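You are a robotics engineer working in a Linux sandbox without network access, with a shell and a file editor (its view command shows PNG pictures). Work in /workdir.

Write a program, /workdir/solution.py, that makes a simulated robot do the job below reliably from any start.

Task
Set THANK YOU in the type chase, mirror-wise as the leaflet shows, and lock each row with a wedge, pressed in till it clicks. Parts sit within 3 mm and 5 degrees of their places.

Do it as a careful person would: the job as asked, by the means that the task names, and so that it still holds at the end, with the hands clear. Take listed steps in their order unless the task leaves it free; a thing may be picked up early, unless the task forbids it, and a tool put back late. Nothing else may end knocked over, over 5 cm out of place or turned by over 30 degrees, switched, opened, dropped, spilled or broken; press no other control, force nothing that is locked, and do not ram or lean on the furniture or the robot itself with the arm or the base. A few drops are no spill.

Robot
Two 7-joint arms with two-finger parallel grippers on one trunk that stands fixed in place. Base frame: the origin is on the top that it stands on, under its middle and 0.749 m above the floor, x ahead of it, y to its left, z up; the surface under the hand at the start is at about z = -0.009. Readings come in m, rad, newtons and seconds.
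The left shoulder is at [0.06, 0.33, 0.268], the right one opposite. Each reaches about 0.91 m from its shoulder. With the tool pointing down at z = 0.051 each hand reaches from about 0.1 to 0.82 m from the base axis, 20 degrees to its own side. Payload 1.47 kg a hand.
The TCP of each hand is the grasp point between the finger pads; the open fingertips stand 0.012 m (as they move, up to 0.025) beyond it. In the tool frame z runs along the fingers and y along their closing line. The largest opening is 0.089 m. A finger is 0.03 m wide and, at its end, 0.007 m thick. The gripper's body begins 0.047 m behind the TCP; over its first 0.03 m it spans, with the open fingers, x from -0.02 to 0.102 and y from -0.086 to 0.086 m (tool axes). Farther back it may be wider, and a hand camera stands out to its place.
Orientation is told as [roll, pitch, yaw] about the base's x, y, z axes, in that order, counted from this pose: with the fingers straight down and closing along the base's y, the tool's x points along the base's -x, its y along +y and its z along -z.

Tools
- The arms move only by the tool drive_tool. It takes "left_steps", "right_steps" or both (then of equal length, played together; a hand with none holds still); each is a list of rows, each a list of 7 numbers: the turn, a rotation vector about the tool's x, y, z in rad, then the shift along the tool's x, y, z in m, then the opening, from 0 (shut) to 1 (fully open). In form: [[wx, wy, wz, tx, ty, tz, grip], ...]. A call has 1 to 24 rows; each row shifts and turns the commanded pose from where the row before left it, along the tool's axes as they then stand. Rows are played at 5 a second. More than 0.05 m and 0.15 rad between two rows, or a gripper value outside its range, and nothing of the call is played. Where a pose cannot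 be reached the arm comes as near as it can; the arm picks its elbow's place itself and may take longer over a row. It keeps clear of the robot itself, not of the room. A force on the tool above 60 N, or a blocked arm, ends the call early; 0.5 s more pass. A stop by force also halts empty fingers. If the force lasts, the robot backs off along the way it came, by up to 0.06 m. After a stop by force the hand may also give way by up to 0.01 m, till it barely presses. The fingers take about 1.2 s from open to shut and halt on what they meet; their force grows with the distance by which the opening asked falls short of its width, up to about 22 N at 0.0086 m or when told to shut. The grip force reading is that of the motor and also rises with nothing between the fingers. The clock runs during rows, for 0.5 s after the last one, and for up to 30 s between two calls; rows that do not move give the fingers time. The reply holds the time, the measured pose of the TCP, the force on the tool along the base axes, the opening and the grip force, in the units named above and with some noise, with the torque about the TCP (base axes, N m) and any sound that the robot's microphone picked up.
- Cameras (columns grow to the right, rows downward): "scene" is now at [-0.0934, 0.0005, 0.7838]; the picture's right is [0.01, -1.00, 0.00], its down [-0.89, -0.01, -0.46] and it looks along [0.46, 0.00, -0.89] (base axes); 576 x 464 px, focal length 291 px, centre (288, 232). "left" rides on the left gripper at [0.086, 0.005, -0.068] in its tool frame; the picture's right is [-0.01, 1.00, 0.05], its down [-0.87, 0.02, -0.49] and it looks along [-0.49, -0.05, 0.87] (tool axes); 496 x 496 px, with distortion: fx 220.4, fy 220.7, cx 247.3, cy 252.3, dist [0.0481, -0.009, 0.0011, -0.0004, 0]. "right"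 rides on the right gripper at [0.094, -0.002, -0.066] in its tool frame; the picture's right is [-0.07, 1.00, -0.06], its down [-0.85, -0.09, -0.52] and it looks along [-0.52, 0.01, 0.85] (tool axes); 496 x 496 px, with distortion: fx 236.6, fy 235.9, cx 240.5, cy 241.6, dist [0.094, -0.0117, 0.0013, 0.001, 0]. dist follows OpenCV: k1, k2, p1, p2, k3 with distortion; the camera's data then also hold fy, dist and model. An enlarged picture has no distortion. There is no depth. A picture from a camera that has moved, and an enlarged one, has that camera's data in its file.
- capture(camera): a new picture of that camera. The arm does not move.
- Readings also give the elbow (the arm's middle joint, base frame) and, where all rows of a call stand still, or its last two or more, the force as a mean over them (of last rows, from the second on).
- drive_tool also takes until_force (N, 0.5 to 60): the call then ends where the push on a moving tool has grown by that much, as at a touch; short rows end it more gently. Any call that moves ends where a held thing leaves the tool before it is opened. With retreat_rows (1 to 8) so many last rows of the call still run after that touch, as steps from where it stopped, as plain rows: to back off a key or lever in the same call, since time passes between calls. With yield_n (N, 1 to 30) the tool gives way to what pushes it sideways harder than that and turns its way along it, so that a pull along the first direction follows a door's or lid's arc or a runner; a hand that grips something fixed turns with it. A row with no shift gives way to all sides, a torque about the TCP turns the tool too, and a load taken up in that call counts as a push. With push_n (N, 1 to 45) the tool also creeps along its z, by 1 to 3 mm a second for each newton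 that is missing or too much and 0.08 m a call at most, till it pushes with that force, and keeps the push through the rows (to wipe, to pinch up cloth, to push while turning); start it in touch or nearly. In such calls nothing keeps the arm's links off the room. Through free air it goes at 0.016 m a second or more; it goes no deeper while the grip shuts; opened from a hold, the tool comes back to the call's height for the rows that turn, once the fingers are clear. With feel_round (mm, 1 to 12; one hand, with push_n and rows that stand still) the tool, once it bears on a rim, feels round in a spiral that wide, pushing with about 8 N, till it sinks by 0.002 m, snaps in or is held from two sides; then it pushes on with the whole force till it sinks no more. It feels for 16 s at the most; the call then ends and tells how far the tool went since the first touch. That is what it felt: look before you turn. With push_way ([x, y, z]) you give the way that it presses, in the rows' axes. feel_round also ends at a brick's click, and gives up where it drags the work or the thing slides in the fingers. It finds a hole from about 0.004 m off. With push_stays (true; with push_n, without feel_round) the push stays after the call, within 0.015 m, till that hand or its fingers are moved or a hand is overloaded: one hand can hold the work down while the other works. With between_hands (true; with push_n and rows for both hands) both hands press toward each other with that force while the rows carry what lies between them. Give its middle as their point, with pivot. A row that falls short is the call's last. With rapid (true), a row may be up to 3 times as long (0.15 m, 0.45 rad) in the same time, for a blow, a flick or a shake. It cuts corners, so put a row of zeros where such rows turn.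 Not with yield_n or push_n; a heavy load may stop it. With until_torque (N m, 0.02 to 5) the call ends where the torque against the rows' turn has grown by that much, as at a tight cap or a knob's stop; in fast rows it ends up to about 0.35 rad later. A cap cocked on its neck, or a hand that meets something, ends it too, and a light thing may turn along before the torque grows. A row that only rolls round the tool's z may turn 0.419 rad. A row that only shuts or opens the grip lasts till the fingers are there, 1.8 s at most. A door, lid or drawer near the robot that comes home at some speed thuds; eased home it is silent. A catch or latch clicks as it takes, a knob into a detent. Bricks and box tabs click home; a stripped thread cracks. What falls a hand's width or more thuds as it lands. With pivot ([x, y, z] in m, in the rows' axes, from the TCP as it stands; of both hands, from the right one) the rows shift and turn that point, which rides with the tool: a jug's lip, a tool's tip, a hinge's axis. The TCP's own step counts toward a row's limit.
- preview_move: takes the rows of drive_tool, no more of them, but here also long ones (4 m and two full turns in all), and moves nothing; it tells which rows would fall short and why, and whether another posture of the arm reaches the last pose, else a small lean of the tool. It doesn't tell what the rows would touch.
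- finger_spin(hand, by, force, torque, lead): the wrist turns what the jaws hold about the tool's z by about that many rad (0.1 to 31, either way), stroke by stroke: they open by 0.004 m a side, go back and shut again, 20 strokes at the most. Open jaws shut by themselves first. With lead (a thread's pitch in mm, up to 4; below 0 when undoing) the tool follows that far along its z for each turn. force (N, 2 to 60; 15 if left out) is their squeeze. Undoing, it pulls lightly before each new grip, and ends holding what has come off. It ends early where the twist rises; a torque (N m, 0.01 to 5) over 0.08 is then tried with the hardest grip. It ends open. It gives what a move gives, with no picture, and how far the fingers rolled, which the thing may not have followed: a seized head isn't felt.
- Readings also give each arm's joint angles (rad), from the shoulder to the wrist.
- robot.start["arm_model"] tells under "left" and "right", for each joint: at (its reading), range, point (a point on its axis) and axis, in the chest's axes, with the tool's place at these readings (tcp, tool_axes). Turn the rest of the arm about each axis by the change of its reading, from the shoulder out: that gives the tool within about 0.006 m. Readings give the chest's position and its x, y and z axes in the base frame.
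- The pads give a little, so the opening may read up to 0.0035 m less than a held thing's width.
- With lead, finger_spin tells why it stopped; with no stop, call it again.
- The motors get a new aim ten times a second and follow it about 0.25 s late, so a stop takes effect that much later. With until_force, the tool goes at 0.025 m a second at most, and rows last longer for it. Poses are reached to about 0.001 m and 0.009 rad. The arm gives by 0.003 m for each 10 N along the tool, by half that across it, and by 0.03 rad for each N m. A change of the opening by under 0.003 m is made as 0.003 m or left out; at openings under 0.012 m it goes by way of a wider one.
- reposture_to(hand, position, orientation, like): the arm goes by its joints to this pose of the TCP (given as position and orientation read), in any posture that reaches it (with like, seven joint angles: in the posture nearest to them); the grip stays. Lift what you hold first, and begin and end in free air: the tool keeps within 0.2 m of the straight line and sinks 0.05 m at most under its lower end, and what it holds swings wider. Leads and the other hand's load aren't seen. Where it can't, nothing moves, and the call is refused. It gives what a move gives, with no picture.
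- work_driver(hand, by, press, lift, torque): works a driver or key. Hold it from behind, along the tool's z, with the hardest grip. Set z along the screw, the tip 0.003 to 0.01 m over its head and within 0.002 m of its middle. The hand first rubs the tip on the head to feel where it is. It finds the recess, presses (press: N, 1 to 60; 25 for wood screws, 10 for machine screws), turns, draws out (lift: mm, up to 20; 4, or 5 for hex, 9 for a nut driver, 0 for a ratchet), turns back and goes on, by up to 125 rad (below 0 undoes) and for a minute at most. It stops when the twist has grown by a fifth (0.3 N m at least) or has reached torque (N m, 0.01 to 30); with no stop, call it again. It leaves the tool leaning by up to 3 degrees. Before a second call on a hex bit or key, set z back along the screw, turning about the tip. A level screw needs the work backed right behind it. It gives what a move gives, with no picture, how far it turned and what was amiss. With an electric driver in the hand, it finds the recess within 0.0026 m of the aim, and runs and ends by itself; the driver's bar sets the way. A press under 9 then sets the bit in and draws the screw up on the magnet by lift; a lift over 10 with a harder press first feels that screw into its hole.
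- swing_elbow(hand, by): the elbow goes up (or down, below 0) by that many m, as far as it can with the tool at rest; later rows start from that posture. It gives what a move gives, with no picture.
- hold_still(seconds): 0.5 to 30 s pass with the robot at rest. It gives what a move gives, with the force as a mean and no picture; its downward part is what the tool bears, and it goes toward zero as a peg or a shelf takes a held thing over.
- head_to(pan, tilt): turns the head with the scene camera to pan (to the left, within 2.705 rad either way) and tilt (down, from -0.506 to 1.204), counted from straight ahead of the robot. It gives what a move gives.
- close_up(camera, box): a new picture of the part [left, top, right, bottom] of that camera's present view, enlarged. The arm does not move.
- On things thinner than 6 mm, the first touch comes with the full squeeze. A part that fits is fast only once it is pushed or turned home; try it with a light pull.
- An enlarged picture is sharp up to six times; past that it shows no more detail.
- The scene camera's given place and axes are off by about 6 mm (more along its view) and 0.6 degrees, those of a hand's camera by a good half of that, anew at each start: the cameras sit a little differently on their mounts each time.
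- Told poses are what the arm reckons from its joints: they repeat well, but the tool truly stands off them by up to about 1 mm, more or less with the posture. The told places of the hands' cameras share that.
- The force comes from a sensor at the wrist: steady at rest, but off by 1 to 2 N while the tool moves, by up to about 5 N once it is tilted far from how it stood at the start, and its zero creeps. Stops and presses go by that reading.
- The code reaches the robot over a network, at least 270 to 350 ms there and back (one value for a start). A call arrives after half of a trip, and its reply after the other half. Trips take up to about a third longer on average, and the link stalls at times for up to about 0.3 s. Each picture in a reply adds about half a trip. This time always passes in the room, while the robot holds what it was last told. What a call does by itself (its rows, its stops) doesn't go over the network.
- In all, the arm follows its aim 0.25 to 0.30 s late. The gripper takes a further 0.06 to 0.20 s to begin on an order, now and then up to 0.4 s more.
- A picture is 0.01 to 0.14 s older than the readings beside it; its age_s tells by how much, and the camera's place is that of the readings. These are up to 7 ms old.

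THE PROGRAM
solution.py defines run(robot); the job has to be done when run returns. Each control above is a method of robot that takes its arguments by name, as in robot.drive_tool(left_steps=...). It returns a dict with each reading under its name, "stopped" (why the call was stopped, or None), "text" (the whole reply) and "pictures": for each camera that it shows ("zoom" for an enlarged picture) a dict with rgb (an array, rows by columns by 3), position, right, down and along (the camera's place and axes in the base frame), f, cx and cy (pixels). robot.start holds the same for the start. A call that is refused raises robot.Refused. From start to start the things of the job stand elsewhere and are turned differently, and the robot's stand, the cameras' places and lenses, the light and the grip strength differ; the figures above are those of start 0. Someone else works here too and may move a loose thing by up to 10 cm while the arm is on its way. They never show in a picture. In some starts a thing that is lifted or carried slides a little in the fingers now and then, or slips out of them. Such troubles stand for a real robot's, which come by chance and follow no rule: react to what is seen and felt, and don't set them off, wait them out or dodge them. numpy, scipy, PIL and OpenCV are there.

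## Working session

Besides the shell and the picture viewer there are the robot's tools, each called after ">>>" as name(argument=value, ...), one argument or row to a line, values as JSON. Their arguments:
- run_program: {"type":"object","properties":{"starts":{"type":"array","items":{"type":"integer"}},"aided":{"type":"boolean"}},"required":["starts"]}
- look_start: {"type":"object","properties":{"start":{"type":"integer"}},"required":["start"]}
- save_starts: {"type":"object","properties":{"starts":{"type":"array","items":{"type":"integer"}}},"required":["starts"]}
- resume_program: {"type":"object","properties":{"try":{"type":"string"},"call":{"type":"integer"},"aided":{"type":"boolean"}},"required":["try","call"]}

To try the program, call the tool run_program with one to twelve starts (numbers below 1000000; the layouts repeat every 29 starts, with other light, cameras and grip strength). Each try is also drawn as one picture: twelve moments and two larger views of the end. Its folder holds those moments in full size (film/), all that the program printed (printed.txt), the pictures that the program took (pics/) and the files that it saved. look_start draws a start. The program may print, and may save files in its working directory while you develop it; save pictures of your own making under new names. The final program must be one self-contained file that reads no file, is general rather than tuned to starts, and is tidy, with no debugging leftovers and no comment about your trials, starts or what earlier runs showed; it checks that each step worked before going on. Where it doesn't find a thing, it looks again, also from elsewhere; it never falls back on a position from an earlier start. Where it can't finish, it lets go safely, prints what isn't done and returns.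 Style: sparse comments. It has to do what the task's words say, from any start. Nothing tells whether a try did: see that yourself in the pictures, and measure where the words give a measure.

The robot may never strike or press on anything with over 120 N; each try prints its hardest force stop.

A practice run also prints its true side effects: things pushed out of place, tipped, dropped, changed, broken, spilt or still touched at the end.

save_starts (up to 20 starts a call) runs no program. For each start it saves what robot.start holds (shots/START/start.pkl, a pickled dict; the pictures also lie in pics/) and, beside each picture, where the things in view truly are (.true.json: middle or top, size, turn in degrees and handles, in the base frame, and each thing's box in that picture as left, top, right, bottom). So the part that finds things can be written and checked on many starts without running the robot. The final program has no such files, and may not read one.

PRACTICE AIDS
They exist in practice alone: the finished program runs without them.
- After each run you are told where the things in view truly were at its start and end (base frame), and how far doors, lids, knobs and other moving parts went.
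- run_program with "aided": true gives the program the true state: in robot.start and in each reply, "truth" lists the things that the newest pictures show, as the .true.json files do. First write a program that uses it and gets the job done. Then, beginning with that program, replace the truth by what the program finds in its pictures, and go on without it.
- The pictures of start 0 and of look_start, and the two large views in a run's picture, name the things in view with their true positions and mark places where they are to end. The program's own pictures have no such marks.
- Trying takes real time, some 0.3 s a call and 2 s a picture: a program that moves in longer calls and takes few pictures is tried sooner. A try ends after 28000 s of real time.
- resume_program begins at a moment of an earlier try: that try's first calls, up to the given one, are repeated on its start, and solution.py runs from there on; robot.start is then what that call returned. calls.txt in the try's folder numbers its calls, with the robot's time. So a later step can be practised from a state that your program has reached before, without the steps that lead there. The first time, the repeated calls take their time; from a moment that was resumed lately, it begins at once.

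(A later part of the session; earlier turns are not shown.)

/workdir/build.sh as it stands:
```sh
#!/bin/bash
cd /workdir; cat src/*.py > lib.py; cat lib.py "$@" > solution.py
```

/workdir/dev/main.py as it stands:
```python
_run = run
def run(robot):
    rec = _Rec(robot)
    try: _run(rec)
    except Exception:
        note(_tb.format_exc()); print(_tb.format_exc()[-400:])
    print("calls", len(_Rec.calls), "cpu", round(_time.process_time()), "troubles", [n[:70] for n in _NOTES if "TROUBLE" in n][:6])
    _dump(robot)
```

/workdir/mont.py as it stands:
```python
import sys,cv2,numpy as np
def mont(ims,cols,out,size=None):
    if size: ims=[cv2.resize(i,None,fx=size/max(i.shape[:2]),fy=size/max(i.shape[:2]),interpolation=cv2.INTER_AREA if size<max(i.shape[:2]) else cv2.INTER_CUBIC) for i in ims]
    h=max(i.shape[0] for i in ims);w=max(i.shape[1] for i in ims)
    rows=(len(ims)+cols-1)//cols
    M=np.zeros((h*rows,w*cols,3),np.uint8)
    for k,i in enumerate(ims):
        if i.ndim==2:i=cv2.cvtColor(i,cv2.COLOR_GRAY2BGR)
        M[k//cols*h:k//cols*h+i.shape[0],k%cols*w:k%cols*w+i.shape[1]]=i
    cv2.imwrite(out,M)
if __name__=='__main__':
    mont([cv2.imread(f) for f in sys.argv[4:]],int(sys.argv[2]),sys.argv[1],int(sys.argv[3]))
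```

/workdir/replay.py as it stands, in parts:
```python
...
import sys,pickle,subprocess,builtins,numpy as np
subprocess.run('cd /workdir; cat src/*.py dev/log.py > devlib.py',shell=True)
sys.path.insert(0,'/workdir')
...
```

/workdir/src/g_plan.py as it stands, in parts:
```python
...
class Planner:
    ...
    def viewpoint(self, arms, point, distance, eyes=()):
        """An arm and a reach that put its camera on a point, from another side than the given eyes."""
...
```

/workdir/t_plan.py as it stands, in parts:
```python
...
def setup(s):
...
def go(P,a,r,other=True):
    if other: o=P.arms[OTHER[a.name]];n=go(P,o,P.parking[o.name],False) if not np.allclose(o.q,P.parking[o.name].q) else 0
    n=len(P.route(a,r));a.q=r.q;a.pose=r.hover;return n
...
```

```bash
cd /workdir && sed -i "s#cat src/\*.py dev/log.py > devlib.py#cat src/*.py dev/log.py > /tmp/devlib.\$\$; cmp -s /tmp/devlib.\$\$ devlib.py || { cp /tmp/devlib.\$\$ .dl.\$\$; mv .dl.\$\$ devlib.py; }; rm /tmp/devlib.\$\$#" replay.py && head -4 replay.py | tail -2; python3 t_plan.py 0 1 2 3 4 5 6 7 8 9
```

```text
subprocess.run('cd /workdir; cat src/*.py dev/log.py > /tmp/devlib.$$; cmp -s /tmp/devlib.$$ devlib.py || { cp /tmp/devlib.$$ .dl.$$; mv .dl.$$ devlib.py; }; rm /tmp/devlib.$$',shell=True)
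sys.path.insert(0,'/workdir')
0: T(l4/0)(r0) H(r0) A(r2) N(r2) K(r2) w(l3/0)(l1/60)(l0) Y(l0) O(l0) U(r0) w(r3/15)(r1/60 22)(r0) 6s
1: T(r0 21) H(r2) A(l1) N(l3/30)(l0) K(r0 21) w(l3/46 12)(r0) Y(l0) O(r3/30 21)(r0) U(l3/45)(l0) w(r2/60 23)(l0) 15s
2: T(l1 22) H(l0) A(l1) N(l0) K(l2) w(l3/15)(l1/60)(l0) Y(l0) O(l0) U(r0) w(l1/60F)(r0) 5s
3: T(l0) H(r0) A(l3/0 21)(r0) N(l3/0)(r0) K(r3/30)(r0) w(r1/60 12)(r0) Y(l0) O(l0) U(r0) w(r2/53)(r0) 8s
4: T(l0) H(r2) A(l1) N(l0) K(r2 12) w(l3/15)(l1/60 12)(l0) Y(r0 21) O(r0) U(r0) w(r3/34 32)(l0) 4s
5: T(l2/53 22)(r1) H(r0) A(r1) N(l0) K(r1) w(l5/15 21)(l1/60 23)(l0) Y(l0) O(r0) U(l0) w(r2/53)(r0) 3s
6: T(r3/0)(r0) H(r0) A(r0) N(r1) K(r3/0)(r1) w(r1/60 12)(r0) Y(l0) O(r0) U(r3/30)(r0) w(r1/60 32)(r0) 6s
7: T(l0) H(r3/30)(r0) A- N(l0) K(r0) w(l3/15 21)(r1/60 12)(l0) Y(r0) O(l0 21) U(l0) w(r1/60 12)(r0) 5s
8: T(r0) H(r2) A(r2) N(l0) K(l0) w(l3/15)(l1/60)(l1) Y(l7/28 12)(l1) O(r4/30)(l1 12) U(l0) w(r3/30)(l1/60 12)(l1 12) 13s
9: T(l1) H(r0) A(r0) N(r0) K(r0) w(l1/60)(l0) Y(l3/30)(l0) O(r0) U(l1) w(r1/53)(l0) 6s
```

```bash
cd /workdir && cat > t2.py <<'E'
from t_plan import *
for s in (1,13,20,4,10,0):
    arms,room,P=setup(s)
    for a in arms.values(): a.q=P.parking[a.name].q;a.pose=P.parking[a.name].hover;a.width=.089
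    o=f'{s}:'
    for pt,d,doubt in [(room.chase.p[:2],.32,.02)]+[(p,.3,.006) for p in ALL_OVER]:
        eyes=[];room.doubt=doubt;o+=' |'
        for k in range(2):
            try:
                a,r=P.viewpoint(arms.values(),np.r_[pt,0],d,eyes);eyes.append((r.hover*a.mount).p)
                n=go(P,a,r);o+=f' {a.name[0]}{r.cost:.1f}/{n}/{P.lack:.1f}'
            except Trouble as e: o+=' X'
    print(o)
E
python3 t2.py
```

```text
1: | l0.9/1/-0.6 l1.0/1/-1.4 | r0.6/1/-0.9 r1.6/1/-0.1 | l0.6/1/-1.7 l1.3/2/0.1 | r0.8/2/0.1 r1.2/2/0.0 | l0.8/1/0.1 l1.2/1/0.1 | r1.1/2/0.1 r1.1/2/-0.2 | l1.0/1/-0.3 l1.1/1/-0.3 | r1.0/1/0.0 r1.0/1/0.0 | l0.9/1/-1.9 l1.0/1/-1.7
13: | r0.7/1/-3.0 r0.9/1/-2.2 | r0.7/1/-3.2 r0.9/1/-3.0 | l0.6/1/-2.4 l1.2/1/-0.0 | r0.7/1/-4.0 r0.9/1/-4.4 | l0.7/1/-0.2 l0.9/1/-0.2 | r1.0/1/-0.1 r1.2/1/-0.3 | l1.1/1/-0.0 l1.1/1/-0.0 | r0.9/1/-0.6 r1.0/1/-0.8 | l0.9/1/-0.0 l1.1/1/-0.2
20: | r0.8/1/-0.6 r1.0/1/-0.8 | r0.7/1/-2.2 r0.8/1/-3.0 | l0.6/1/-2.3 l1.3/1/-0.1 | r0.7/1/-2.8 r0.9/1/-2.4 | l0.7/1/-0.2 l0.9/1/-0.2 | r1.0/2/-0.1 r1.1/2/0.1 | l1.0/1/-0.8 l1.1/1/-0.9 | r1.0/1/0.0 r1.1/2/0.1 | l0.9/1/-1.6 l1.0/1/-1.7
4: | r0.9/1/-0.3 r1.1/1/-0.3 | r0.7/2/0.1 r0.8/1/-0.3 | l0.6/1/-2.3 l1.5/1/0.0 | r0.7/1/-0.2 r0.9/1/-0.2 | l0.7/1/-0.4 l0.9/1/-0.4 | r1.0/1/0.0 r1.2/1/0.0 | l1.0/1/-0.8 l1.1/1/-1.0 | r0.9/1/-0.1 r1.2/2/0.0 | l0.9/1/-2.1 l1.0/1/-2.0
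10: | r0.9/1/-0.2 l1.1/1/-0.8 | r0.6/1/-2.4 r1.2/1/-1.7 | l0.6/1/-2.4 l1.2/1/-0.3 | r0.7/1/-1.3 r0.9/1/-1.3 | l0.7/1/-0.3 l0.9/1/-0.2 | r1.0/2/-0.0 r1.1/1/0.1 | l1.0/1/-0.2 l1.1/1/-0.1 | r0.9/1/-0.0 r1.1/1/-0.1 | l0.9/1/-1.4 l1.0/1/-1.6
0: | r0.9/1/-3.0 r1.0/1/-3.6 | r0.7/1/-2.7 r0.8/1/-2.2 | l0.6/1/-2.4 l1.1/1/-0.7 | r0.7/1/-4.1 r0.9/1/-3.5 | l0.7/1/-0.4 l0.9/1/-0.4 | r1.0/1/-2.7 r1.1/1/-2.9 | l1.0/1/-0.4 l1.1/1/-0.5 | r0.9/1/-3.5 r1.1/1/-2.7 | l0.9/1/-0.9 l1.0/1/-1.1
```

```bash
cd /workdir && ./build.sh dev/log.py dev/main.py && grep -c truth solution.py; cat src/*.py | grep -v '#D$' > /tmp/final.py; python3 lint.py /tmp/final.py
```

```text
0
unused attrs set()
long []
```

>>> run_program(
  starts=[59,88,87,89,90,91,92,97,129,102,106,98],
  aided=true,
)

```text
start 59: the program ran to its end; ended at 980 s after 471 calls; force stops 0; side effects: none; picture: runs/024_start59/film.png
truly, at the start (base frame, m): type chase middle [0.255, 0.046, 0.0], turned 133.0 degrees; letter t block middle [0.212, -0.081, 0.008], turned -120.0 degrees; letter h block middle [0.236, 0.28, 0.012], turned -29.0 degrees; letter a block middle [0.219, -0.259, 0.012], turned -141.0 degrees; letter n block middle [0.181, 0.273, 0.012], turned -1.0 degrees; letter k block middle [0.32, -0.105, 0.009], turned -30.0 degrees; letter y block middle [0.393, 0.254, 0.012], turned -146.0 degrees; letter o block middle [0.1, -0.208, 0.012], turned 158.0 degrees; letter u block middle [0.296, 0.355, 0.012], turned -103.0 degrees; locking wedge middle [0.258, 0.194, 0.001], turned -100.0 degrees; locking wedge middle [0.162, -0.276, -0.001], turned 73.0 degrees; yellow star t-shirt middle [0.444, 0.502, 0.028], its own corners (two of the hem, then the upper outer ends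) [[0.434, 0.424, -0.002], [0.439, 0.496, -0.002], [0.55, 0.532, -0.003], [0.358, 0.463, -0.003]], the middle of its top edge [0.482, 0.58, 0.001], 20% lying open; type leaflet middle [0.516, 0.039, 0.125], turned -99.0 degrees; shirt basket middle [0.453, 0.498, 0.037], turned -11.0 degrees; left type board middle [0.294, 0.287, -0.004], turned -104.0 degrees; mailer leaflet middle [0.462, 0.871, 0.145], turned -101.0 degrees
truly, at the end (base frame, m): type chase middle [0.255, 0.046, 0.0], turned 133.0 degrees; letter t block middle [0.185, 0.077, 0.011], turned 133.0 degrees; letter h block middle [0.204, 0.056, 0.011], turned -47.0 degrees; letter a block middle [0.226, 0.034, 0.011], turned 133.0 degrees; letter n block middle [0.247, 0.01, 0.011], turned -47.0 degrees; letter k block middle [0.269, -0.012, 0.011], turned 133.0 degrees; letter y block middle [0.253, 0.09, 0.011], turned 134.0 degrees; letter o block middle [0.274, 0.068, 0.011], turned -46.0 degrees; letter u block middle [0.292, 0.049, 0.011], turned 133.0 degrees; locking wedge middle [0.287, -0.031, 0.009], turned -47.0 degrees; locking wedge middle [0.307, 0.034, 0.009], turned 134.0 degrees; left type board middle [0.294, 0.287, -0.004], turned -104.0 degrees; yellow star t-shirt middle [0.444, 0.502, 0.028], its own corners (two of the hem, then the upper outer ends) [[0.434, 0.424, -0.002], [0.439, 0.496, -0.002], [0.55, 0.532, -0.003], [0.358, 0.463, -0.003]], the middle of its top edge [0.482, 0.58, 0.001], 20% lying open; shirt basket middle [0.453, 0.498, 0.037], turned -11.0 degrees; right type board middle [0.212, -0.185, -0.004], turned -101.0 degrees; type leaflet middle [0.516, 0.039, 0.125], turned -99.0 degrees
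THANK YOU is set and both rows are locked.
calls 471 cpu 87 troubles ['[197] TROUBLE the wedge is not in the fingers', '[350] TROUBLE the fingers met something on the way to the wedge', '[361] TROUBLE the wedge is not in the fingers', '[382] TROUBLE the wedge is not in the fingers']

start 88: the program ran to its end; ended at 925 s after 478 calls; force stops 0; side effects: none; picture: runs/024_start88/film.png
truly, at the start (base frame, m): type chase middle [0.255, 0.046, 0.0], turned 133.0 degrees; letter t block middle [0.213, -0.08, 0.008], turned -124.0 degrees; letter h block middle [0.236, 0.28, 0.012], turned -29.0 degrees; letter a block middle [0.219, -0.26, 0.012], turned -141.0 degrees; letter n block middle [0.181, 0.273, 0.012], turned -1.0 degrees; letter k block middle [0.32, -0.105, 0.009], turned -29.0 degrees; letter y block middle [0.393, 0.253, 0.012], turned -146.0 degrees; letter o block middle [0.1, -0.208, 0.012], turned 158.0 degrees; letter u block middle [0.297, 0.355, 0.012], turned -103.0 degrees; locking wedge middle [0.256, 0.186, -0.001], turned -104.0 degrees; locking wedge middle [0.164, -0.28, -0.001], turned 85.0 degrees; type leaflet middle [0.516, 0.039, 0.125], turned -99.0 degrees; yellow star t-shirt middle [0.444, 0.502, 0.028], its own corners (two of the hem, then the upper outer ends) [[0.434, 0.424, -0.002], [0.439, 0.496, -0.002], [0.55, 0.532, -0.003], [0.358, 0.463, -0.003]], the middle of its top edge [0.482, 0.58, 0.001], 20% lying open; shirt basket middle [0.453, 0.498, 0.037], turned -11.0 degrees; left type board middle [0.294, 0.287, -0.004], turned -104.0 degrees; right type board middle [0.212, -0.185, -0.004], turned -101.0 degrees
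truly, at the end (base frame, m): type chase middle [0.255, 0.045, 0.0], turned 133.0 degrees; letter t block middle [0.185, 0.077, 0.011], turned 133.0 degrees; letter h block middle [0.204, 0.056, 0.011], turned -47.0 degrees; letter a block middle [0.225, 0.033, 0.011], turned 133.0 degrees; letter n block middle [0.247, 0.01, 0.011], turned -47.0 degrees; letter k block middle [0.269, -0.013, 0.011], turned 133.0 degrees; letter y block middle [0.253, 0.089, 0.011], turned 133.0 degrees; letter o block middle [0.274, 0.067, 0.011], turned -47.0 degrees; letter u block middle [0.293, 0.047, 0.011], turned 133.0 degrees; locking wedge middle [0.306, 0.033, 0.009], turned 133.0 degrees; locking wedge middle [0.286, -0.031, 0.009], turned -47.0 degrees; left type board middle [0.294, 0.287, -0.004], turned -104.0 degrees; yellow star t-shirt middle [0.444, 0.502, 0.028], its own corners (two of the hem, then the upper outer ends) [[0.434, 0.424, -0.002], [0.439, 0.496, -0.002], [0.55, 0.532, -0.003], [0.358, 0.463, -0.003]], the middle of its top edge [0.482, 0.58, 0.001], 20% lying open; shirt basket middle [0.453, 0.498, 0.037], turned -11.0 degrees; right type board middle [0.212, -0.185, -0.004], turned -101.0 degrees; type leaflet middle [0.516, 0.039, 0.125], turned -99.0 degrees
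THANK YOU is set and both rows are locked.
calls 478 cpu 73 troubles ['[419] TROUBLE the K of THANK is not in its place']

start 87: the program ran to its end; ended at 807 s after 400 calls; force stops 0; side effects: none; picture: runs/024_start87/film.png
truly, at the start (base frame, m): type chase middle [0.273, -0.077, -0.001], turned -88.0 degrees; letter t block middle [0.379, 0.259, 0.011], turned 12.0 degrees; letter h block middle [0.225, 0.165, 0.011], turned 98.0 degrees; letter a block middle [0.499, -0.34, 0.011], turned 35.0 degrees; letter n block middle [0.337, -0.304, 0.011], turned 75.0 degrees; letter k block middle [0.292, -0.247, 0.011], turned 167.0 degrees; letter y block middle [0.33, 0.253, 0.011], turned -84.0 degrees; letter o block middle [0.287, 0.066, 0.011], turned 35.0 degrees; letter u block middle [0.473, -0.293, 0.011], turned -4.0 degrees; locking wedge middle [0.292, 0.165, 0.006], turned 109.0 degrees; locking wedge middle [0.293, -0.3, 0.006], turned -173.0 degrees; type leaflet middle [0.599, 0.03, 0.124], turned -79.0 degrees; left type board middle [0.31, 0.162, -0.005], turned -74.0 degrees; right type board middle [0.382, -0.292, -0.005], turned -72.0 degrees
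truly, at the end (base frame, m): type chase middle [0.273, -0.077, -0.001], turned -88.0 degrees; letter t block middle [0.305, -0.145, 0.009], turned -88.0 degrees; letter h block middle [0.303, -0.118, 0.009], turned 92.0 degrees; letter a block middle [0.302, -0.087, 0.009], turned -88.0 degrees; letter n block middle [0.301, -0.055, 0.009], turned 92.0 degrees; letter k block middle [0.299, -0.024, 0.009], turned -88.0 degrees; letter y block middle [0.245, -0.111, 0.009], turned -88.0 degrees; letter o block middle [0.244, -0.081, 0.009], turned 92.0 degrees; letter u block middle [0.243, -0.055, 0.009], turned -88.0 degrees; locking wedge middle [0.299, 0.001, 0.008], turned 92.0 degrees; locking wedge middle [0.242, -0.034, 0.008], turned -88.0 degrees; yellow star t-shirt middle [0.359, 0.431, 0.027], its own corners (two of the hem, then the upper outer ends) [[0.377, 0.354, -0.004], [0.356, 0.423, -0.004], [0.446, 0.497, -0.004], [0.293, 0.363, -0.004]], the middle of its top edge [0.366, 0.518, 0.0], 20% lying open; shirt basket middle [0.368, 0.43, 0.032], turned 10.0 degrees; right type board middle [0.382, -0.292, -0.005], turned -72.0 degrees; left type board middle [0.31, 0.162, -0.005], turned -74.0 degrees; mailer leaflet middle [0.241, 0.78, 0.144], turned -80.0 degrees
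THANK YOU is set and both rows are locked.
calls 400 cpu 34 troubles ['[179] TROUBLE the wedge is not in the fingers', '[196] TROUBLE the fingers did not close on the wedge', '[201] TROUBLE the wedge is not where it was', '[336] TROUBLE the wedge is not in the fingers']

start 89: the program ran to its end; ended at 719 s after 369 calls; force stops 0; side effects: none; picture: runs/024_start89/film.png
truly, at the start (base frame, m): type chase middle [0.263, -0.031, 0.0], turned -11.0 degrees; letter t block middle [0.186, -0.166, 0.008], turned 21.0 degrees; letter h block middle [0.398, 0.28, 0.012], turned 127.0 degrees; letter a block middle [0.257, -0.249, 0.012], turned -140.0 degrees; letter n block middle [0.275, -0.186, 0.012], turned 65.0 degrees; letter k block middle [0.294, 0.284, 0.012], turned -101.0 degrees; letter y block middle [0.427, 0.165, 0.012], turned -6.0 degrees; letter o block middle [0.371, 0.224, 0.012], turned 20.0 degrees; letter u block middle [0.375, -0.316, 0.012], turned 30.0 degrees; locking wedge middle [0.233, 0.266, 0.007], turned 161.0 degrees; locking wedge middle [0.335, -0.187, 0.007], turned 87.0 degrees; right type board middle [0.302, -0.25, -0.004], turned -99.0 degrees; type leaflet middle [0.55, -0.03, 0.124], turned -95.0 degrees; left type board middle [0.335, 0.226, -0.004], turned -97.0 degrees
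truly, at the end (base frame, m): type chase middle [0.263, -0.031, 0.0], turned -11.0 degrees; letter t block middle [0.338, -0.016, 0.01], turned -11.0 degrees; letter h block middle [0.311, -0.01, 0.01], turned -11.0 degrees; letter a block middle [0.28, -0.005, 0.01], turned -11.0 degrees; letter n block middle [0.248, 0.001, 0.01], turned -11.0 degrees; letter k block middle [0.217, 0.008, 0.01], turned -11.0 degrees; letter y block middle [0.291, -0.066, 0.01], turned -11.0 degrees; letter o block middle [0.261, -0.06, 0.01], turned -11.0 degrees; letter u block middle [0.235, -0.056, 0.01], turned -11.0 degrees; locking wedge middle [0.214, -0.051, 0.009], turned -11.0 degrees; locking wedge middle [0.193, 0.012, 0.009], turned 168.0 degrees; yellow star t-shirt middle [0.438, 0.459, 0.027], its own corners (two of the hem, then the upper outer ends) [[0.437, 0.38, -0.003], [0.434, 0.453, -0.003], [0.539, 0.502, -0.003], [0.358, 0.41, -0.003]], the middle of its top edge [0.466, 0.542, 0.001], 20% lying open; shirt basket middle [0.447, 0.456, 0.035], turned -4.0 degrees; right type board middle [0.302, -0.25, -0.004], turned -99.0 degrees; left type board middle [0.335, 0.226, -0.004], turned -97.0 degrees
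THANK YOU is set and both rows are locked.
calls 369 cpu 29 troubles ['[135] TROUBLE the fingers did not close on the A', '[139] TROUBLE the A is not where it was']

start 90: the program ran to its end; ended at 839 s after 435 calls; force stops 0; side effects: none; picture: runs/024_start90/film.png
truly, at the start (base frame, m): type chase middle [0.249, -0.043, 0.006], turned -11.0 degrees; letter t block middle [0.242, -0.198, 0.018], turned -103.0 degrees; letter h block middle [0.324, -0.297, 0.018], turned 40.0 degrees; letter a block middle [0.482, 0.231, 0.018], turned -20.0 degrees; letter n block middle [0.376, 0.236, 0.018], turned -26.0 degrees; letter k block middle [0.246, -0.325, 0.018], turned 127.0 degrees; letter y block middle [0.485, 0.148, 0.016], turned 159.0 degrees; letter o block middle [0.406, 0.099, 0.018], turned 1.0 degrees; letter u block middle [0.342, -0.388, 0.018], turned -135.0 degrees; locking wedge middle [0.296, 0.143, 0.014], turned -107.0 degrees; locking wedge middle [0.328, -0.213, 0.014], turned -106.0 degrees; type leaflet middle [0.562, -0.162, 0.131], turned -100.0 degrees; right type board middle [0.265, -0.273, 0.002], turned -106.0 degrees; left type board middle [0.378, 0.199, 0.002], turned -108.0 degrees; yellow star t-shirt middle [0.522, 0.397, 0.034], its own corners (two of the hem, then the upper outer ends) [[0.509, 0.319, 0.004], [0.517, 0.391, 0.004], [0.629, 0.423, 0.003], [0.435, 0.361, 0.003]], the middle of its top edge [0.563, 0.474, 0.007], 21% lying open
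truly, at the end (base frame, m): type chase middle [0.249, -0.043, 0.006], turned -11.0 degrees; letter t block middle [0.32, -0.028, 0.016], turned -11.0 degrees; letter h block middle [0.294, -0.022, 0.016], turned 169.0 degrees; letter a block middle [0.265, -0.017, 0.016], turned -11.0 degrees; letter n block middle [0.235, -0.012, 0.016], turned -11.0 degrees; letter k block middle [0.205, -0.006, 0.016], turned -10.0 degrees; letter y block middle [0.275, -0.076, 0.016], turned -11.0 degrees; letter o block middle [0.246, -0.071, 0.016], turned -10.0 degrees; letter u block middle [0.221, -0.066, 0.016], turned -10.0 degrees; locking wedge middle [0.181, -0.002, 0.015], turned -11.0 degrees; locking wedge middle [0.202, -0.063, 0.015], turned -11.0 degrees; right type board middle [0.265, -0.273, 0.002], turned -106.0 degrees; yellow star t-shirt middle [0.522, 0.397, 0.034], its own corners (two of the hem, then the upper outer ends) [[0.509, 0.319, 0.004], [0.517, 0.391, 0.004], [0.629, 0.423, 0.003], [0.435, 0.361, 0.003]], the middle of its top edge [0.563, 0.474, 0.007], 21% lying open; shirt basket middle [0.531, 0.392, 0.039], turned -13.0 degrees; left type board middle [0.378, 0.199, 0.002], turned -108.0 degrees; type leaflet middle [0.562, -0.162, 0.131], turned -100.0 degrees
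THANK YOU is set and both rows are locked.
calls 435 cpu 35 troubles ['[95] TROUBLE the H is not in the fingers', '[249] TROUBLE the wedge is not in the fingers', '[369] TROUBLE the wedge is not in the fingers']

start 91: the program ran to its end; ended at 756 s after 379 calls; force stops 0; side effects: none; picture: runs/024_start91/film.png
truly, at the start (base frame, m): type chase middle [0.289, -0.031, 0.003], turned -95.0 degrees; letter t block middle [0.334, 0.17, 0.014], turned -116.0 degrees; letter h block middle [0.281, -0.297, 0.014], turned -138.0 degrees; letter a block middle [0.213, -0.247, 0.014], turned 98.0 degrees; letter n block middle [0.358, 0.105, 0.011], turned -36.0 degrees; letter k block middle [0.365, -0.175, 0.012], turned 51.0 degrees; letter y block middle [0.271, 0.135, 0.011], turned -142.0 degrees; letter o block middle [0.329, -0.253, 0.014], turned -75.0 degrees; letter u block middle [0.214, 0.156, 0.006], turned -132.0 degrees; locking wedge middle [0.292, 0.265, 0.009], turned 113.0 degrees; locking wedge middle [0.331, -0.351, 0.008], turned -101.0 degrees; type leaflet middle [0.544, -0.084, 0.127], turned -101.0 degrees; left type board middle [0.356, 0.21, -0.002], turned -108.0 degrees; right type board middle [0.265, -0.249, -0.002], turned -101.0 degrees; yellow star t-shirt middle [0.478, 0.434, 0.03], its own corners (two of the hem, then the upper outer ends) [[0.469, 0.356, 0.0], [0.473, 0.428, 0.0], [0.583, 0.467, -0.001], [0.393, 0.393, -0.001]], the middle of its top edge [0.514, 0.513, 0.003], 21% lying open; shirt basket middle [0.486, 0.43, 0.035], turned -10.0 degrees
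truly, at the end (base frame, m): type chase middle [0.289, -0.031, 0.003], turned -95.0 degrees; letter t block middle [0.311, -0.101, 0.012], turned -95.0 degrees; letter h block middle [0.313, -0.074, 0.012], turned -95.0 degrees; letter a block middle [0.316, -0.044, 0.012], turned -95.0 degrees; letter n block middle [0.319, -0.014, 0.012], turned -95.0 degrees; letter k block middle [0.322, 0.018, 0.012], turned -95.0 degrees; letter y block middle [0.257, -0.06, 0.012], turned -95.0 degrees; letter o block middle [0.26, -0.03, 0.012], turned -95.0 degrees; letter u block middle [0.262, -0.006, 0.012], turned -95.0 degrees; locking wedge middle [0.324, 0.041, 0.011], turned 85.0 degrees; locking wedge middle [0.265, 0.015, 0.011], turned -95.0 degrees; yellow star t-shirt middle [0.478, 0.434, 0.03], its own corners (two of the hem, then the upper outer ends) [[0.469, 0.356, 0.0], [0.473, 0.428, 0.0], [0.583, 0.467, -0.001], [0.393, 0.393, -0.001]], the middle of its top edge [0.514, 0.513, 0.003], 21% lying open; shirt basket middle [0.486, 0.43, 0.035], turned -10.0 degrees; right type board middle [0.265, -0.248, -0.002], turned -101.0 degrees; left type board middle [0.356, 0.21, -0.002], turned -108.0 degrees; type leaflet middle [0.544, -0.084, 0.127], turned -101.0 degrees
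THANK YOU is set and both rows are locked.
calls 379 cpu 28 troubles ['[301] TROUBLE the wedge is not in the fingers']

start 92: the program ran to its end; ended at 950 s after 470 calls; force stops 0; side effects: none; picture: runs/024_start92/film.png
truly, at the start (base frame, m): type chase middle [0.373, -0.052, 0.002], turned -159.0 degrees; letter t block middle [0.268, -0.175, 0.007], turned 97.0 degrees; letter h block middle [0.35, -0.21, 0.013], turned 155.0 degrees; letter a block middle [0.486, -0.157, 0.006], turned 10.0 degrees; letter n block middle [0.385, 0.226, 0.013], turned 33.0 degrees; letter k block middle [0.255, 0.193, 0.013], turned 53.0 degrees; letter y block middle [0.4, 0.119, 0.013], turned 107.0 degrees; letter o block middle [0.375, -0.371, 0.013], turned -106.0 degrees; letter u block middle [0.264, 0.084, 0.013], turned 107.0 degrees; locking wedge middle [0.264, 0.267, 0.009], turned 87.0 degrees; locking wedge middle [0.285, -0.274, 0.009], turned -113.0 degrees; left type board middle [0.308, 0.176, -0.002], turned -84.0 degrees; type leaflet middle [0.592, 0.0, 0.127], turned -79.0 degrees; right type board middle [0.385, -0.287, -0.002], turned -86.0 degrees; yellow star t-shirt middle [0.347, 0.442, 0.03], its own corners (two of the hem, then the upper outer ends) [[0.367, 0.365, 0.0], [0.344, 0.434, 0.0], [0.434, 0.509, -0.001], [0.282, 0.373, -0.001]], the middle of its top edge [0.353, 0.529, 0.003], 20% lying open; shirt basket middle [0.356, 0.44, 0.04], turned 11.0 degrees
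truly, at the end (base frame, m): type chase middle [0.31, -0.019, 0.002], turned -158.0 degrees; letter t block middle [0.258, -0.07, 0.012], turned -158.0 degrees; letter h block middle [0.283, -0.061, 0.012], turned -158.0 degrees; letter a block middle [0.311, -0.05, 0.012], turned -158.0 degrees; letter n block middle [0.339, -0.038, 0.012], turned 22.0 degrees; letter k block middle [0.368, -0.027, 0.012], turned -158.0 degrees; letter y block middle [0.27, -0.005, 0.012], turned -158.0 degrees; letter o block middle [0.297, 0.006, 0.012], turned 22.0 degrees; letter u block middle [0.32, 0.016, 0.012], turned -158.0 degrees; locking wedge middle [0.34, 0.023, 0.01], turned 22.0 degrees; locking wedge middle [0.39, -0.018, 0.01], turned -158.0 degrees; yellow star t-shirt middle [0.347, 0.442, 0.03], its own corners (two of the hem, then the upper outer ends) [[0.367, 0.365, 0.0], [0.344, 0.434, 0.0], [0.434, 0.509, -0.001], [0.282, 0.373, -0.001]], the middle of its top edge [0.353, 0.529, 0.003], 20% lying open; shirt basket middle [0.356, 0.44, 0.04], turned 11.0 degrees; right type board middle [0.385, -0.287, -0.002], turned -86.0 degrees; left type board middle [0.308, 0.176, -0.002], turned -84.0 degrees; mailer leaflet middle [0.225, 0.79, 0.147], turned -79.0 degrees
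THANK YOU is set and both rows are locked.
calls 470 cpu 59 troubles ['[43] TROUBLE the chase has been moved']

start 97: the program ran to its end; ended at 811 s after 407 calls; force stops 0; side effects: none; picture: runs/024_start97/film.png
truly, at the start (base frame, m): type chase middle [0.232, -0.001, 0.007], turned -94.0 degrees; letter t block middle [0.178, -0.157, 0.018], turned -14.0 degrees; letter h block middle [0.33, -0.261, 0.018], turned 172.0 degrees; letter a block middle [0.211, -0.267, 0.018], turned 59.0 degrees; letter n block middle [0.423, 0.273, 0.018], turned -76.0 degrees; letter k block middle [0.391, 0.169, 0.018], turned 20.0 degrees; letter y block middle [0.165, -0.261, 0.018], turned 76.0 degrees; letter o block middle [0.281, 0.232, 0.018], turned 55.0 degrees; letter u block middle [0.272, -0.284, 0.018], turned -107.0 degrees; locking wedge middle [0.262, 0.288, 0.014], turned 145.0 degrees; locking wedge middle [0.333, 0.29, 0.014], turned 94.0 degrees; type leaflet middle [0.528, -0.011, 0.131], turned -97.0 degrees; left type board middle [0.314, 0.222, 0.003], turned -102.0 degrees; right type board middle [0.25, -0.237, 0.003], turned -98.0 degrees; yellow star t-shirt middle [0.437, 0.451, 0.034], its own corners (two of the hem, then the upper outer ends) [[0.43, 0.372, 0.004], [0.432, 0.445, 0.004], [0.541, 0.486, 0.004], [0.353, 0.407, 0.004]], the middle of its top edge [0.471, 0.531, 0.008], 20% lying open; shirt basket middle [0.445, 0.447, 0.04], turned -8.0 degrees
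truly, at the end (base frame, m): type chase middle [0.232, -0.001, 0.007], turned -94.0 degrees; letter t block middle [0.256, -0.072, 0.017], turned -94.0 degrees; letter h block middle [0.258, -0.044, 0.017], turned -94.0 degrees; letter a block middle [0.26, -0.014, 0.017], turned -94.0 degrees; letter n block middle [0.262, 0.018, 0.017], turned 86.0 degrees; letter k block middle [0.265, 0.048, 0.017], turned -94.0 degrees; letter y block middle [0.202, -0.032, 0.017], turned -94.0 degrees; letter o block middle [0.204, -0.002, 0.017], turned -94.0 degrees; letter u block middle [0.205, 0.023, 0.017], turned -94.0 degrees; locking wedge middle [0.266, 0.072, 0.015], turned 86.0 degrees; locking wedge middle [0.207, 0.044, 0.015], turned 86.0 degrees; yellow star t-shirt middle [0.437, 0.451, 0.034], its own corners (two of the hem, then the upper outer ends) [[0.43, 0.372, 0.004], [0.432, 0.445, 0.004], [0.541, 0.486, 0.004], [0.353, 0.407, 0.004]], the middle of its top edge [0.471, 0.531, 0.008], 20% lying open; shirt basket middle [0.445, 0.447, 0.04], turned -8.0 degrees; right type board middle [0.25, -0.237, 0.003], turned -98.0 degrees; left type board middle [0.314, 0.222, 0.003], turned -102.0 degrees
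THANK YOU is set and both rows are locked.
calls 407 cpu 36 troubles []

start 129: the program ran to its end; ended at 812 s after 411 calls; force stops 0; side effects: none; picture: runs/024_start129/film.png
truly, at the start (base frame, m): type chase middle [0.183, -0.101, 0.0], turned 0.0 degrees; letter t block middle [0.403, -0.196, 0.004], turned -38.0 degrees; letter h block middle [0.337, 0.108, 0.012], turned 43.0 degrees; letter a block middle [0.311, -0.409, 0.009], turned -166.0 degrees; letter n block middle [0.319, -0.36, 0.012], turned 102.0 degrees; letter k block middle [0.173, 0.184, 0.012], turned 5.0 degrees; letter y block middle [0.367, -0.292, 0.012], turned 47.0 degrees; letter o block middle [0.272, 0.219, 0.012], turned -56.0 degrees; letter u block middle [0.151, 0.11, 0.012], turned -14.0 degrees; locking wedge middle [0.327, 0.236, 0.008], turned 84.0 degrees; locking wedge middle [0.301, -0.224, 0.007], turned 91.0 degrees; type leaflet middle [0.523, -0.052, 0.125], turned -82.0 degrees; right type board middle [0.319, -0.311, -0.003], turned -89.0 degrees; left type board middle [0.243, 0.157, -0.003], turned -91.0 degrees
truly, at the end (base frame, m): type chase middle [0.183, -0.101, 0.0], turned 0.0 degrees; letter t block middle [0.251, -0.074, 0.01], turned 0.0 degrees; letter h block middle [0.224, -0.074, 0.01], turned 0.0 degrees; letter a block middle [0.194, -0.074, 0.01], turned 0.0 degrees; letter n block middle [0.163, -0.073, 0.01], turned 180.0 degrees; letter k block middle [0.133, -0.073, 0.01], turned 0.0 degrees; letter y block middle [0.215, -0.13, 0.01], turned 0.0 degrees; letter o block middle [0.186, -0.129, 0.01], turned 180.0 degrees; letter u block middle [0.161, -0.13, 0.01], turned 0.0 degrees; locking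 wedge middle [0.141, -0.129, 0.009], turned -180.0 degrees; locking wedge middle [0.109, -0.073, 0.009], turned -180.0 degrees; yellow star t-shirt middle [0.29, 0.411, 0.028], its own corners (two of the hem, then the upper outer ends) [[0.307, 0.334, -0.002], [0.288, 0.404, -0.003], [0.38, 0.475, -0.003], [0.223, 0.345, -0.003]], the middle of its top edge [0.3, 0.498, 0.001], 21% lying open; shirt basket middle [0.3, 0.41, 0.033], turned 9.0 degrees; right type board middle [0.319, -0.311, -0.003], turned -89.0 degrees; left type board middle [0.243, 0.157, -0.003], turned -91.0 degrees; type leaflet middle [0.523, -0.052, 0.125], turned -82.0 degrees
THANK YOU is set and both rows are locked.
calls 411 cpu 35 troubles []

start 102: the program ran to its end; ended at 832 s after 428 calls; force stops 0; side effects: none; picture: runs/024_start102/film.png
truly, at the start (base frame, m): type chase middle [0.333, -0.032, 0.0], turned -12.0 degrees; letter t block middle [0.278, -0.174, 0.008], turned -158.0 degrees; letter h block middle [0.221, 0.289, 0.011], turned -151.0 degrees; letter a block middle [0.405, -0.362, 0.007], turned -96.0 degrees; letter n block middle [0.392, -0.205, 0.011], turned 4.0 degrees; letter k block middle [0.241, -0.22, 0.011], turned -6.0 degrees; letter y block middle [0.37, 0.279, 0.011], turned 40.0 degrees; letter o block middle [0.35, 0.174, 0.011], turned 158.0 degrees; letter u block middle [0.271, 0.219, 0.011], turned 35.0 degrees; locking wedge middle [0.159, 0.166, -0.001], turned 7.0 degrees; locking wedge middle [0.39, -0.326, 0.007], turned 8.0 degrees; type leaflet middle [0.569, 0.001, 0.125], turned -86.0 degrees; left type board middle [0.273, 0.215, -0.004], turned -84.0 degrees; right type board middle [0.321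, -0.268, -0.004], turned -84.0 degrees; yellow star t-shirt middle [0.345, 0.451, 0.028], its own corners (two of the hem, then the upper outer ends) [[0.357, 0.372, -0.002], [0.342, 0.443, -0.002], [0.438, 0.51, -0.003], [0.274, 0.388, -0.003]], the middle of its top edge [0.359, 0.536, 0.001], 21% lying open; shirt basket middle [0.354, 0.449, 0.033], turned 6.0 degrees
truly, at the end (base frame, m): type chase middle [0.333, -0.032, 0.0], turned -12.0 degrees; letter t block middle [0.4, -0.019, 0.009], turned -12.0 degrees; letter h block middle [0.376, -0.014, 0.009], turned 168.0 degrees; letter a block middle [0.348, -0.009, 0.009], turned -12.0 degrees; letter n block middle [0.321, -0.004, 0.009], turned -12.0 degrees; letter k block middle [0.294, 0.003, 0.009], turned -11.0 degrees; letter y block middle [0.357, -0.064, 0.009], turned -12.0 degrees; letter o block middle [0.331, -0.059, 0.009], turned 168.0 degrees; letter u block middle [0.308, -0.054, 0.009], turned -11.0 degrees; locking wedge middle [0.271, 0.007, 0.008], turned 169.0 degrees; locking wedge middle [0.29, -0.05, 0.008], turned 169.0 degrees; yellow star t-shirt middle [0.345, 0.451, 0.028], its own corners (two of the hem, then the upper outer ends) [[0.357, 0.372, -0.002], [0.342, 0.443, -0.002], [0.438, 0.51, -0.003], [0.274, 0.388, -0.003]], the middle of its top edge [0.359, 0.536, 0.001], 21% lying open; shirt basket middle [0.354, 0.449, 0.033], turned 6.0 degrees; right type board middle [0.321, -0.268, -0.004], turned -84.0 degrees; left type board middle [0.273, 0.215, -0.004], turned -84.0 degrees
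THANK YOU is set and both rows are locked.
calls 428 cpu 41 troubles ['[200] TROUBLE no free way was found for the left arm']

start 106: the program ran to its end; ended at 1062 s after 538 calls; force stops 0; side effects: none; picture: runs/024_start106/film.png
truly, at the start (base frame, m): type chase middle [0.377, -0.062, 0.0], turned 177.0 degrees; letter t block middle [0.428, -0.372, 0.008], turned -51.0 degrees; letter h block middle [0.351, 0.259, 0.011], turned 117.0 degrees; letter a block middle [0.321, -0.372, 0.009], turned -171.0 degrees; letter n block middle [0.516, 0.256, 0.011], turned -127.0 degrees; letter k block middle [0.398, -0.275, 0.011], turned 79.0 degrees; letter y block middle [0.444, 0.115, 0.011], turned -79.0 degrees; letter o block middle [0.355, -0.307, 0.011], turned 132.0 degrees; letter u block middle [0.357, 0.198, 0.011], turned -81.0 degrees; locking wedge middle [0.301, 0.213, 0.007], turned 137.0 degrees; locking wedge middle [0.299, -0.225, 0.007], turned 48.0 degrees; left type board middle [0.389, 0.203, -0.004], turned -104.0 degrees; type leaflet middle [0.637, -0.145, 0.125], turned -93.0 degrees; yellow star t-shirt middle [0.481, 0.433, 0.028], its own corners (two of the hem, then the upper outer ends) [[0.483, 0.354, -0.003], [0.477, 0.427, -0.003], [0.581, 0.479, -0.003], [0.402, 0.382, -0.003]], the middle of its top edge [0.506, 0.516, 0.001], 20% lying open; right type board middle [0.355, -0.274, -0.004], turned -85.0 degrees; shirt basket middle [0.49, 0.43, 0.032], turned -2.0 degrees
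truly, at the end (base frame, m): type chase middle [0.377, -0.062, 0.0], turned 177.0 degrees; letter t block middle [0.309, -0.087, 0.01], turned 177.0 degrees; letter h block middle [0.335, -0.088, 0.01], turned -3.0 degrees; letter a block middle [0.365, -0.089, 0.01], turned 177.0 degrees; letter n block middle [0.395, -0.091, 0.01], turned -3.0 degrees; letter k block middle [0.426, -0.092, 0.01], turned 177.0 degrees; letter y block middle [0.346, -0.034, 0.01], turned 177.0 degrees; letter o block middle [0.375, -0.034, 0.01], turned 177.0 degrees; letter u block middle [0.4, -0.036, 0.01], turned 177.0 degrees; locking wedge middle [0.42, -0.037, 0.008], turned 177.0 degrees; locking wedge middle [0.448, -0.094, 0.008], turned -3.0 degrees; right type board middle [0.355, -0.274, -0.004], turned -85.0 degrees; yellow star t-shirt middle [0.481, 0.433, 0.028], its own corners (two of the hem, then the upper outer ends) [[0.483, 0.354, -0.003], [0.477, 0.427, -0.003], [0.581, 0.479, -0.003], [0.402, 0.382, -0.003]], the middle of its top edge [0.506, 0.516, 0.001], 20% lying open; shirt basket middle [0.49, 0.43, 0.032], turned -2.0 degrees; left type board middle [0.389, 0.203, -0.004], turned -104.0 degrees; type leaflet middle [0.637, -0.145, 0.125], turned -93.0 degrees
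THANK YOU is set and both rows are locked.
calls 538 cpu 51 troubles ['[114] TROUBLE the A is not in the fingers', '[165] TROUBLE the A is not in the fingers', '[183] TROUBLE the A is not in the fingers', '[340] TROUBLE the wedge is not in the fingers', '[453] TROUBLE the fingers did not close on the U', '[457] TROUBLE the U is not where it was']

start 98: the program ran to its end; ended at 872 s after 452 calls; force stops 0; side effects: none; picture: runs/024_start98/film.png
truly, at the start (base frame, m): type chase middle [0.274, -0.01, 0.004], turned 173.0 degrees; letter t block middle [0.249, -0.284, 0.016], turned 32.0 degrees; letter h block middle [0.409, -0.196, 0.016], turned -95.0 degrees; letter a block middle [0.328, -0.26, 0.016], turned 97.0 degrees; letter n block middle [0.259, 0.285, 0.016], turned 57.0 degrees; letter k block middle [0.382, 0.269, 0.016], turned 16.0 degrees; letter y block middle [0.413, 0.162, 0.016], turned 79.0 degrees; letter o block middle [0.213, -0.207, 0.016], turned 11.0 degrees; letter u block middle [0.314, 0.178, 0.016], turned 173.0 degrees; locking wedge middle [0.244, 0.203, 0.011], turned 65.0 degrees; locking wedge middle [0.43, -0.285, 0.011], turned 1.0 degrees; type leaflet middle [0.563, 0.022, 0.129], turned -93.0 degrees; left type board middle [0.299, 0.215, 0.001], turned -85.0 degrees; right type board middle [0.323, -0.258, 0.001], turned -84.0 degrees; yellow star t-shirt middle [0.399, 0.469, 0.032], its own corners (two of the hem, then the upper outer ends) [[0.405, 0.39, 0.002], [0.396, 0.462, 0.002], [0.497, 0.519, 0.002], [0.323, 0.413, 0.002]], the middle of its top edge [0.421, 0.553, 0.006], 20% lying open; shirt basket middle [0.409, 0.466, 0.039], turned 1.0 degrees
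truly, at the end (base frame, m): type chase middle [0.274, -0.01, 0.004], turned 173.0 degrees; letter t block middle [0.205, -0.029, 0.014], turned 173.0 degrees; letter h block middle [0.231, -0.032, 0.014], turned -7.0 degrees; letter a block middle [0.26, -0.036, 0.014], turned 173.0 degrees; letter n block middle [0.29, -0.039, 0.014], turned -7.0 degrees; letter k block middle [0.319, -0.043, 0.014], turned 173.0 degrees; letter y block middle [0.246, 0.022, 0.014], turned 173.0 degrees; letter o block middle [0.275, 0.018, 0.014], turned -7.0 degrees; letter u block middle [0.299, 0.015, 0.014], turned 173.0 degrees; locking wedge middle [0.318, 0.013, 0.013], turned 173.0 degrees; yellow star t-shirt middle [0.399, 0.469, 0.032], its own corners (two of the hem, then the upper outer ends) [[0.405, 0.39, 0.002], [0.396, 0.462, 0.002], [0.497, 0.519, 0.002], [0.323, 0.413, 0.002]], the middle of its top edge [0.421, 0.553, 0.006], 20% lying open; shirt basket middle [0.409, 0.466, 0.039], turned 1.0 degrees; right type board middle [0.323, -0.258, 0.001], turned -84.0 degrees; left type board middle [0.299, 0.215, 0.001], turned -85.0 degrees
THANK YOU is set and both rows are locked.
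calls 452 cpu 34 troubles ['[88] TROUBLE the fingers did not close on the H', '[92] TROUBLE the H is not where it was', '[232] TROUBLE the wedge is not in the fingers']
```

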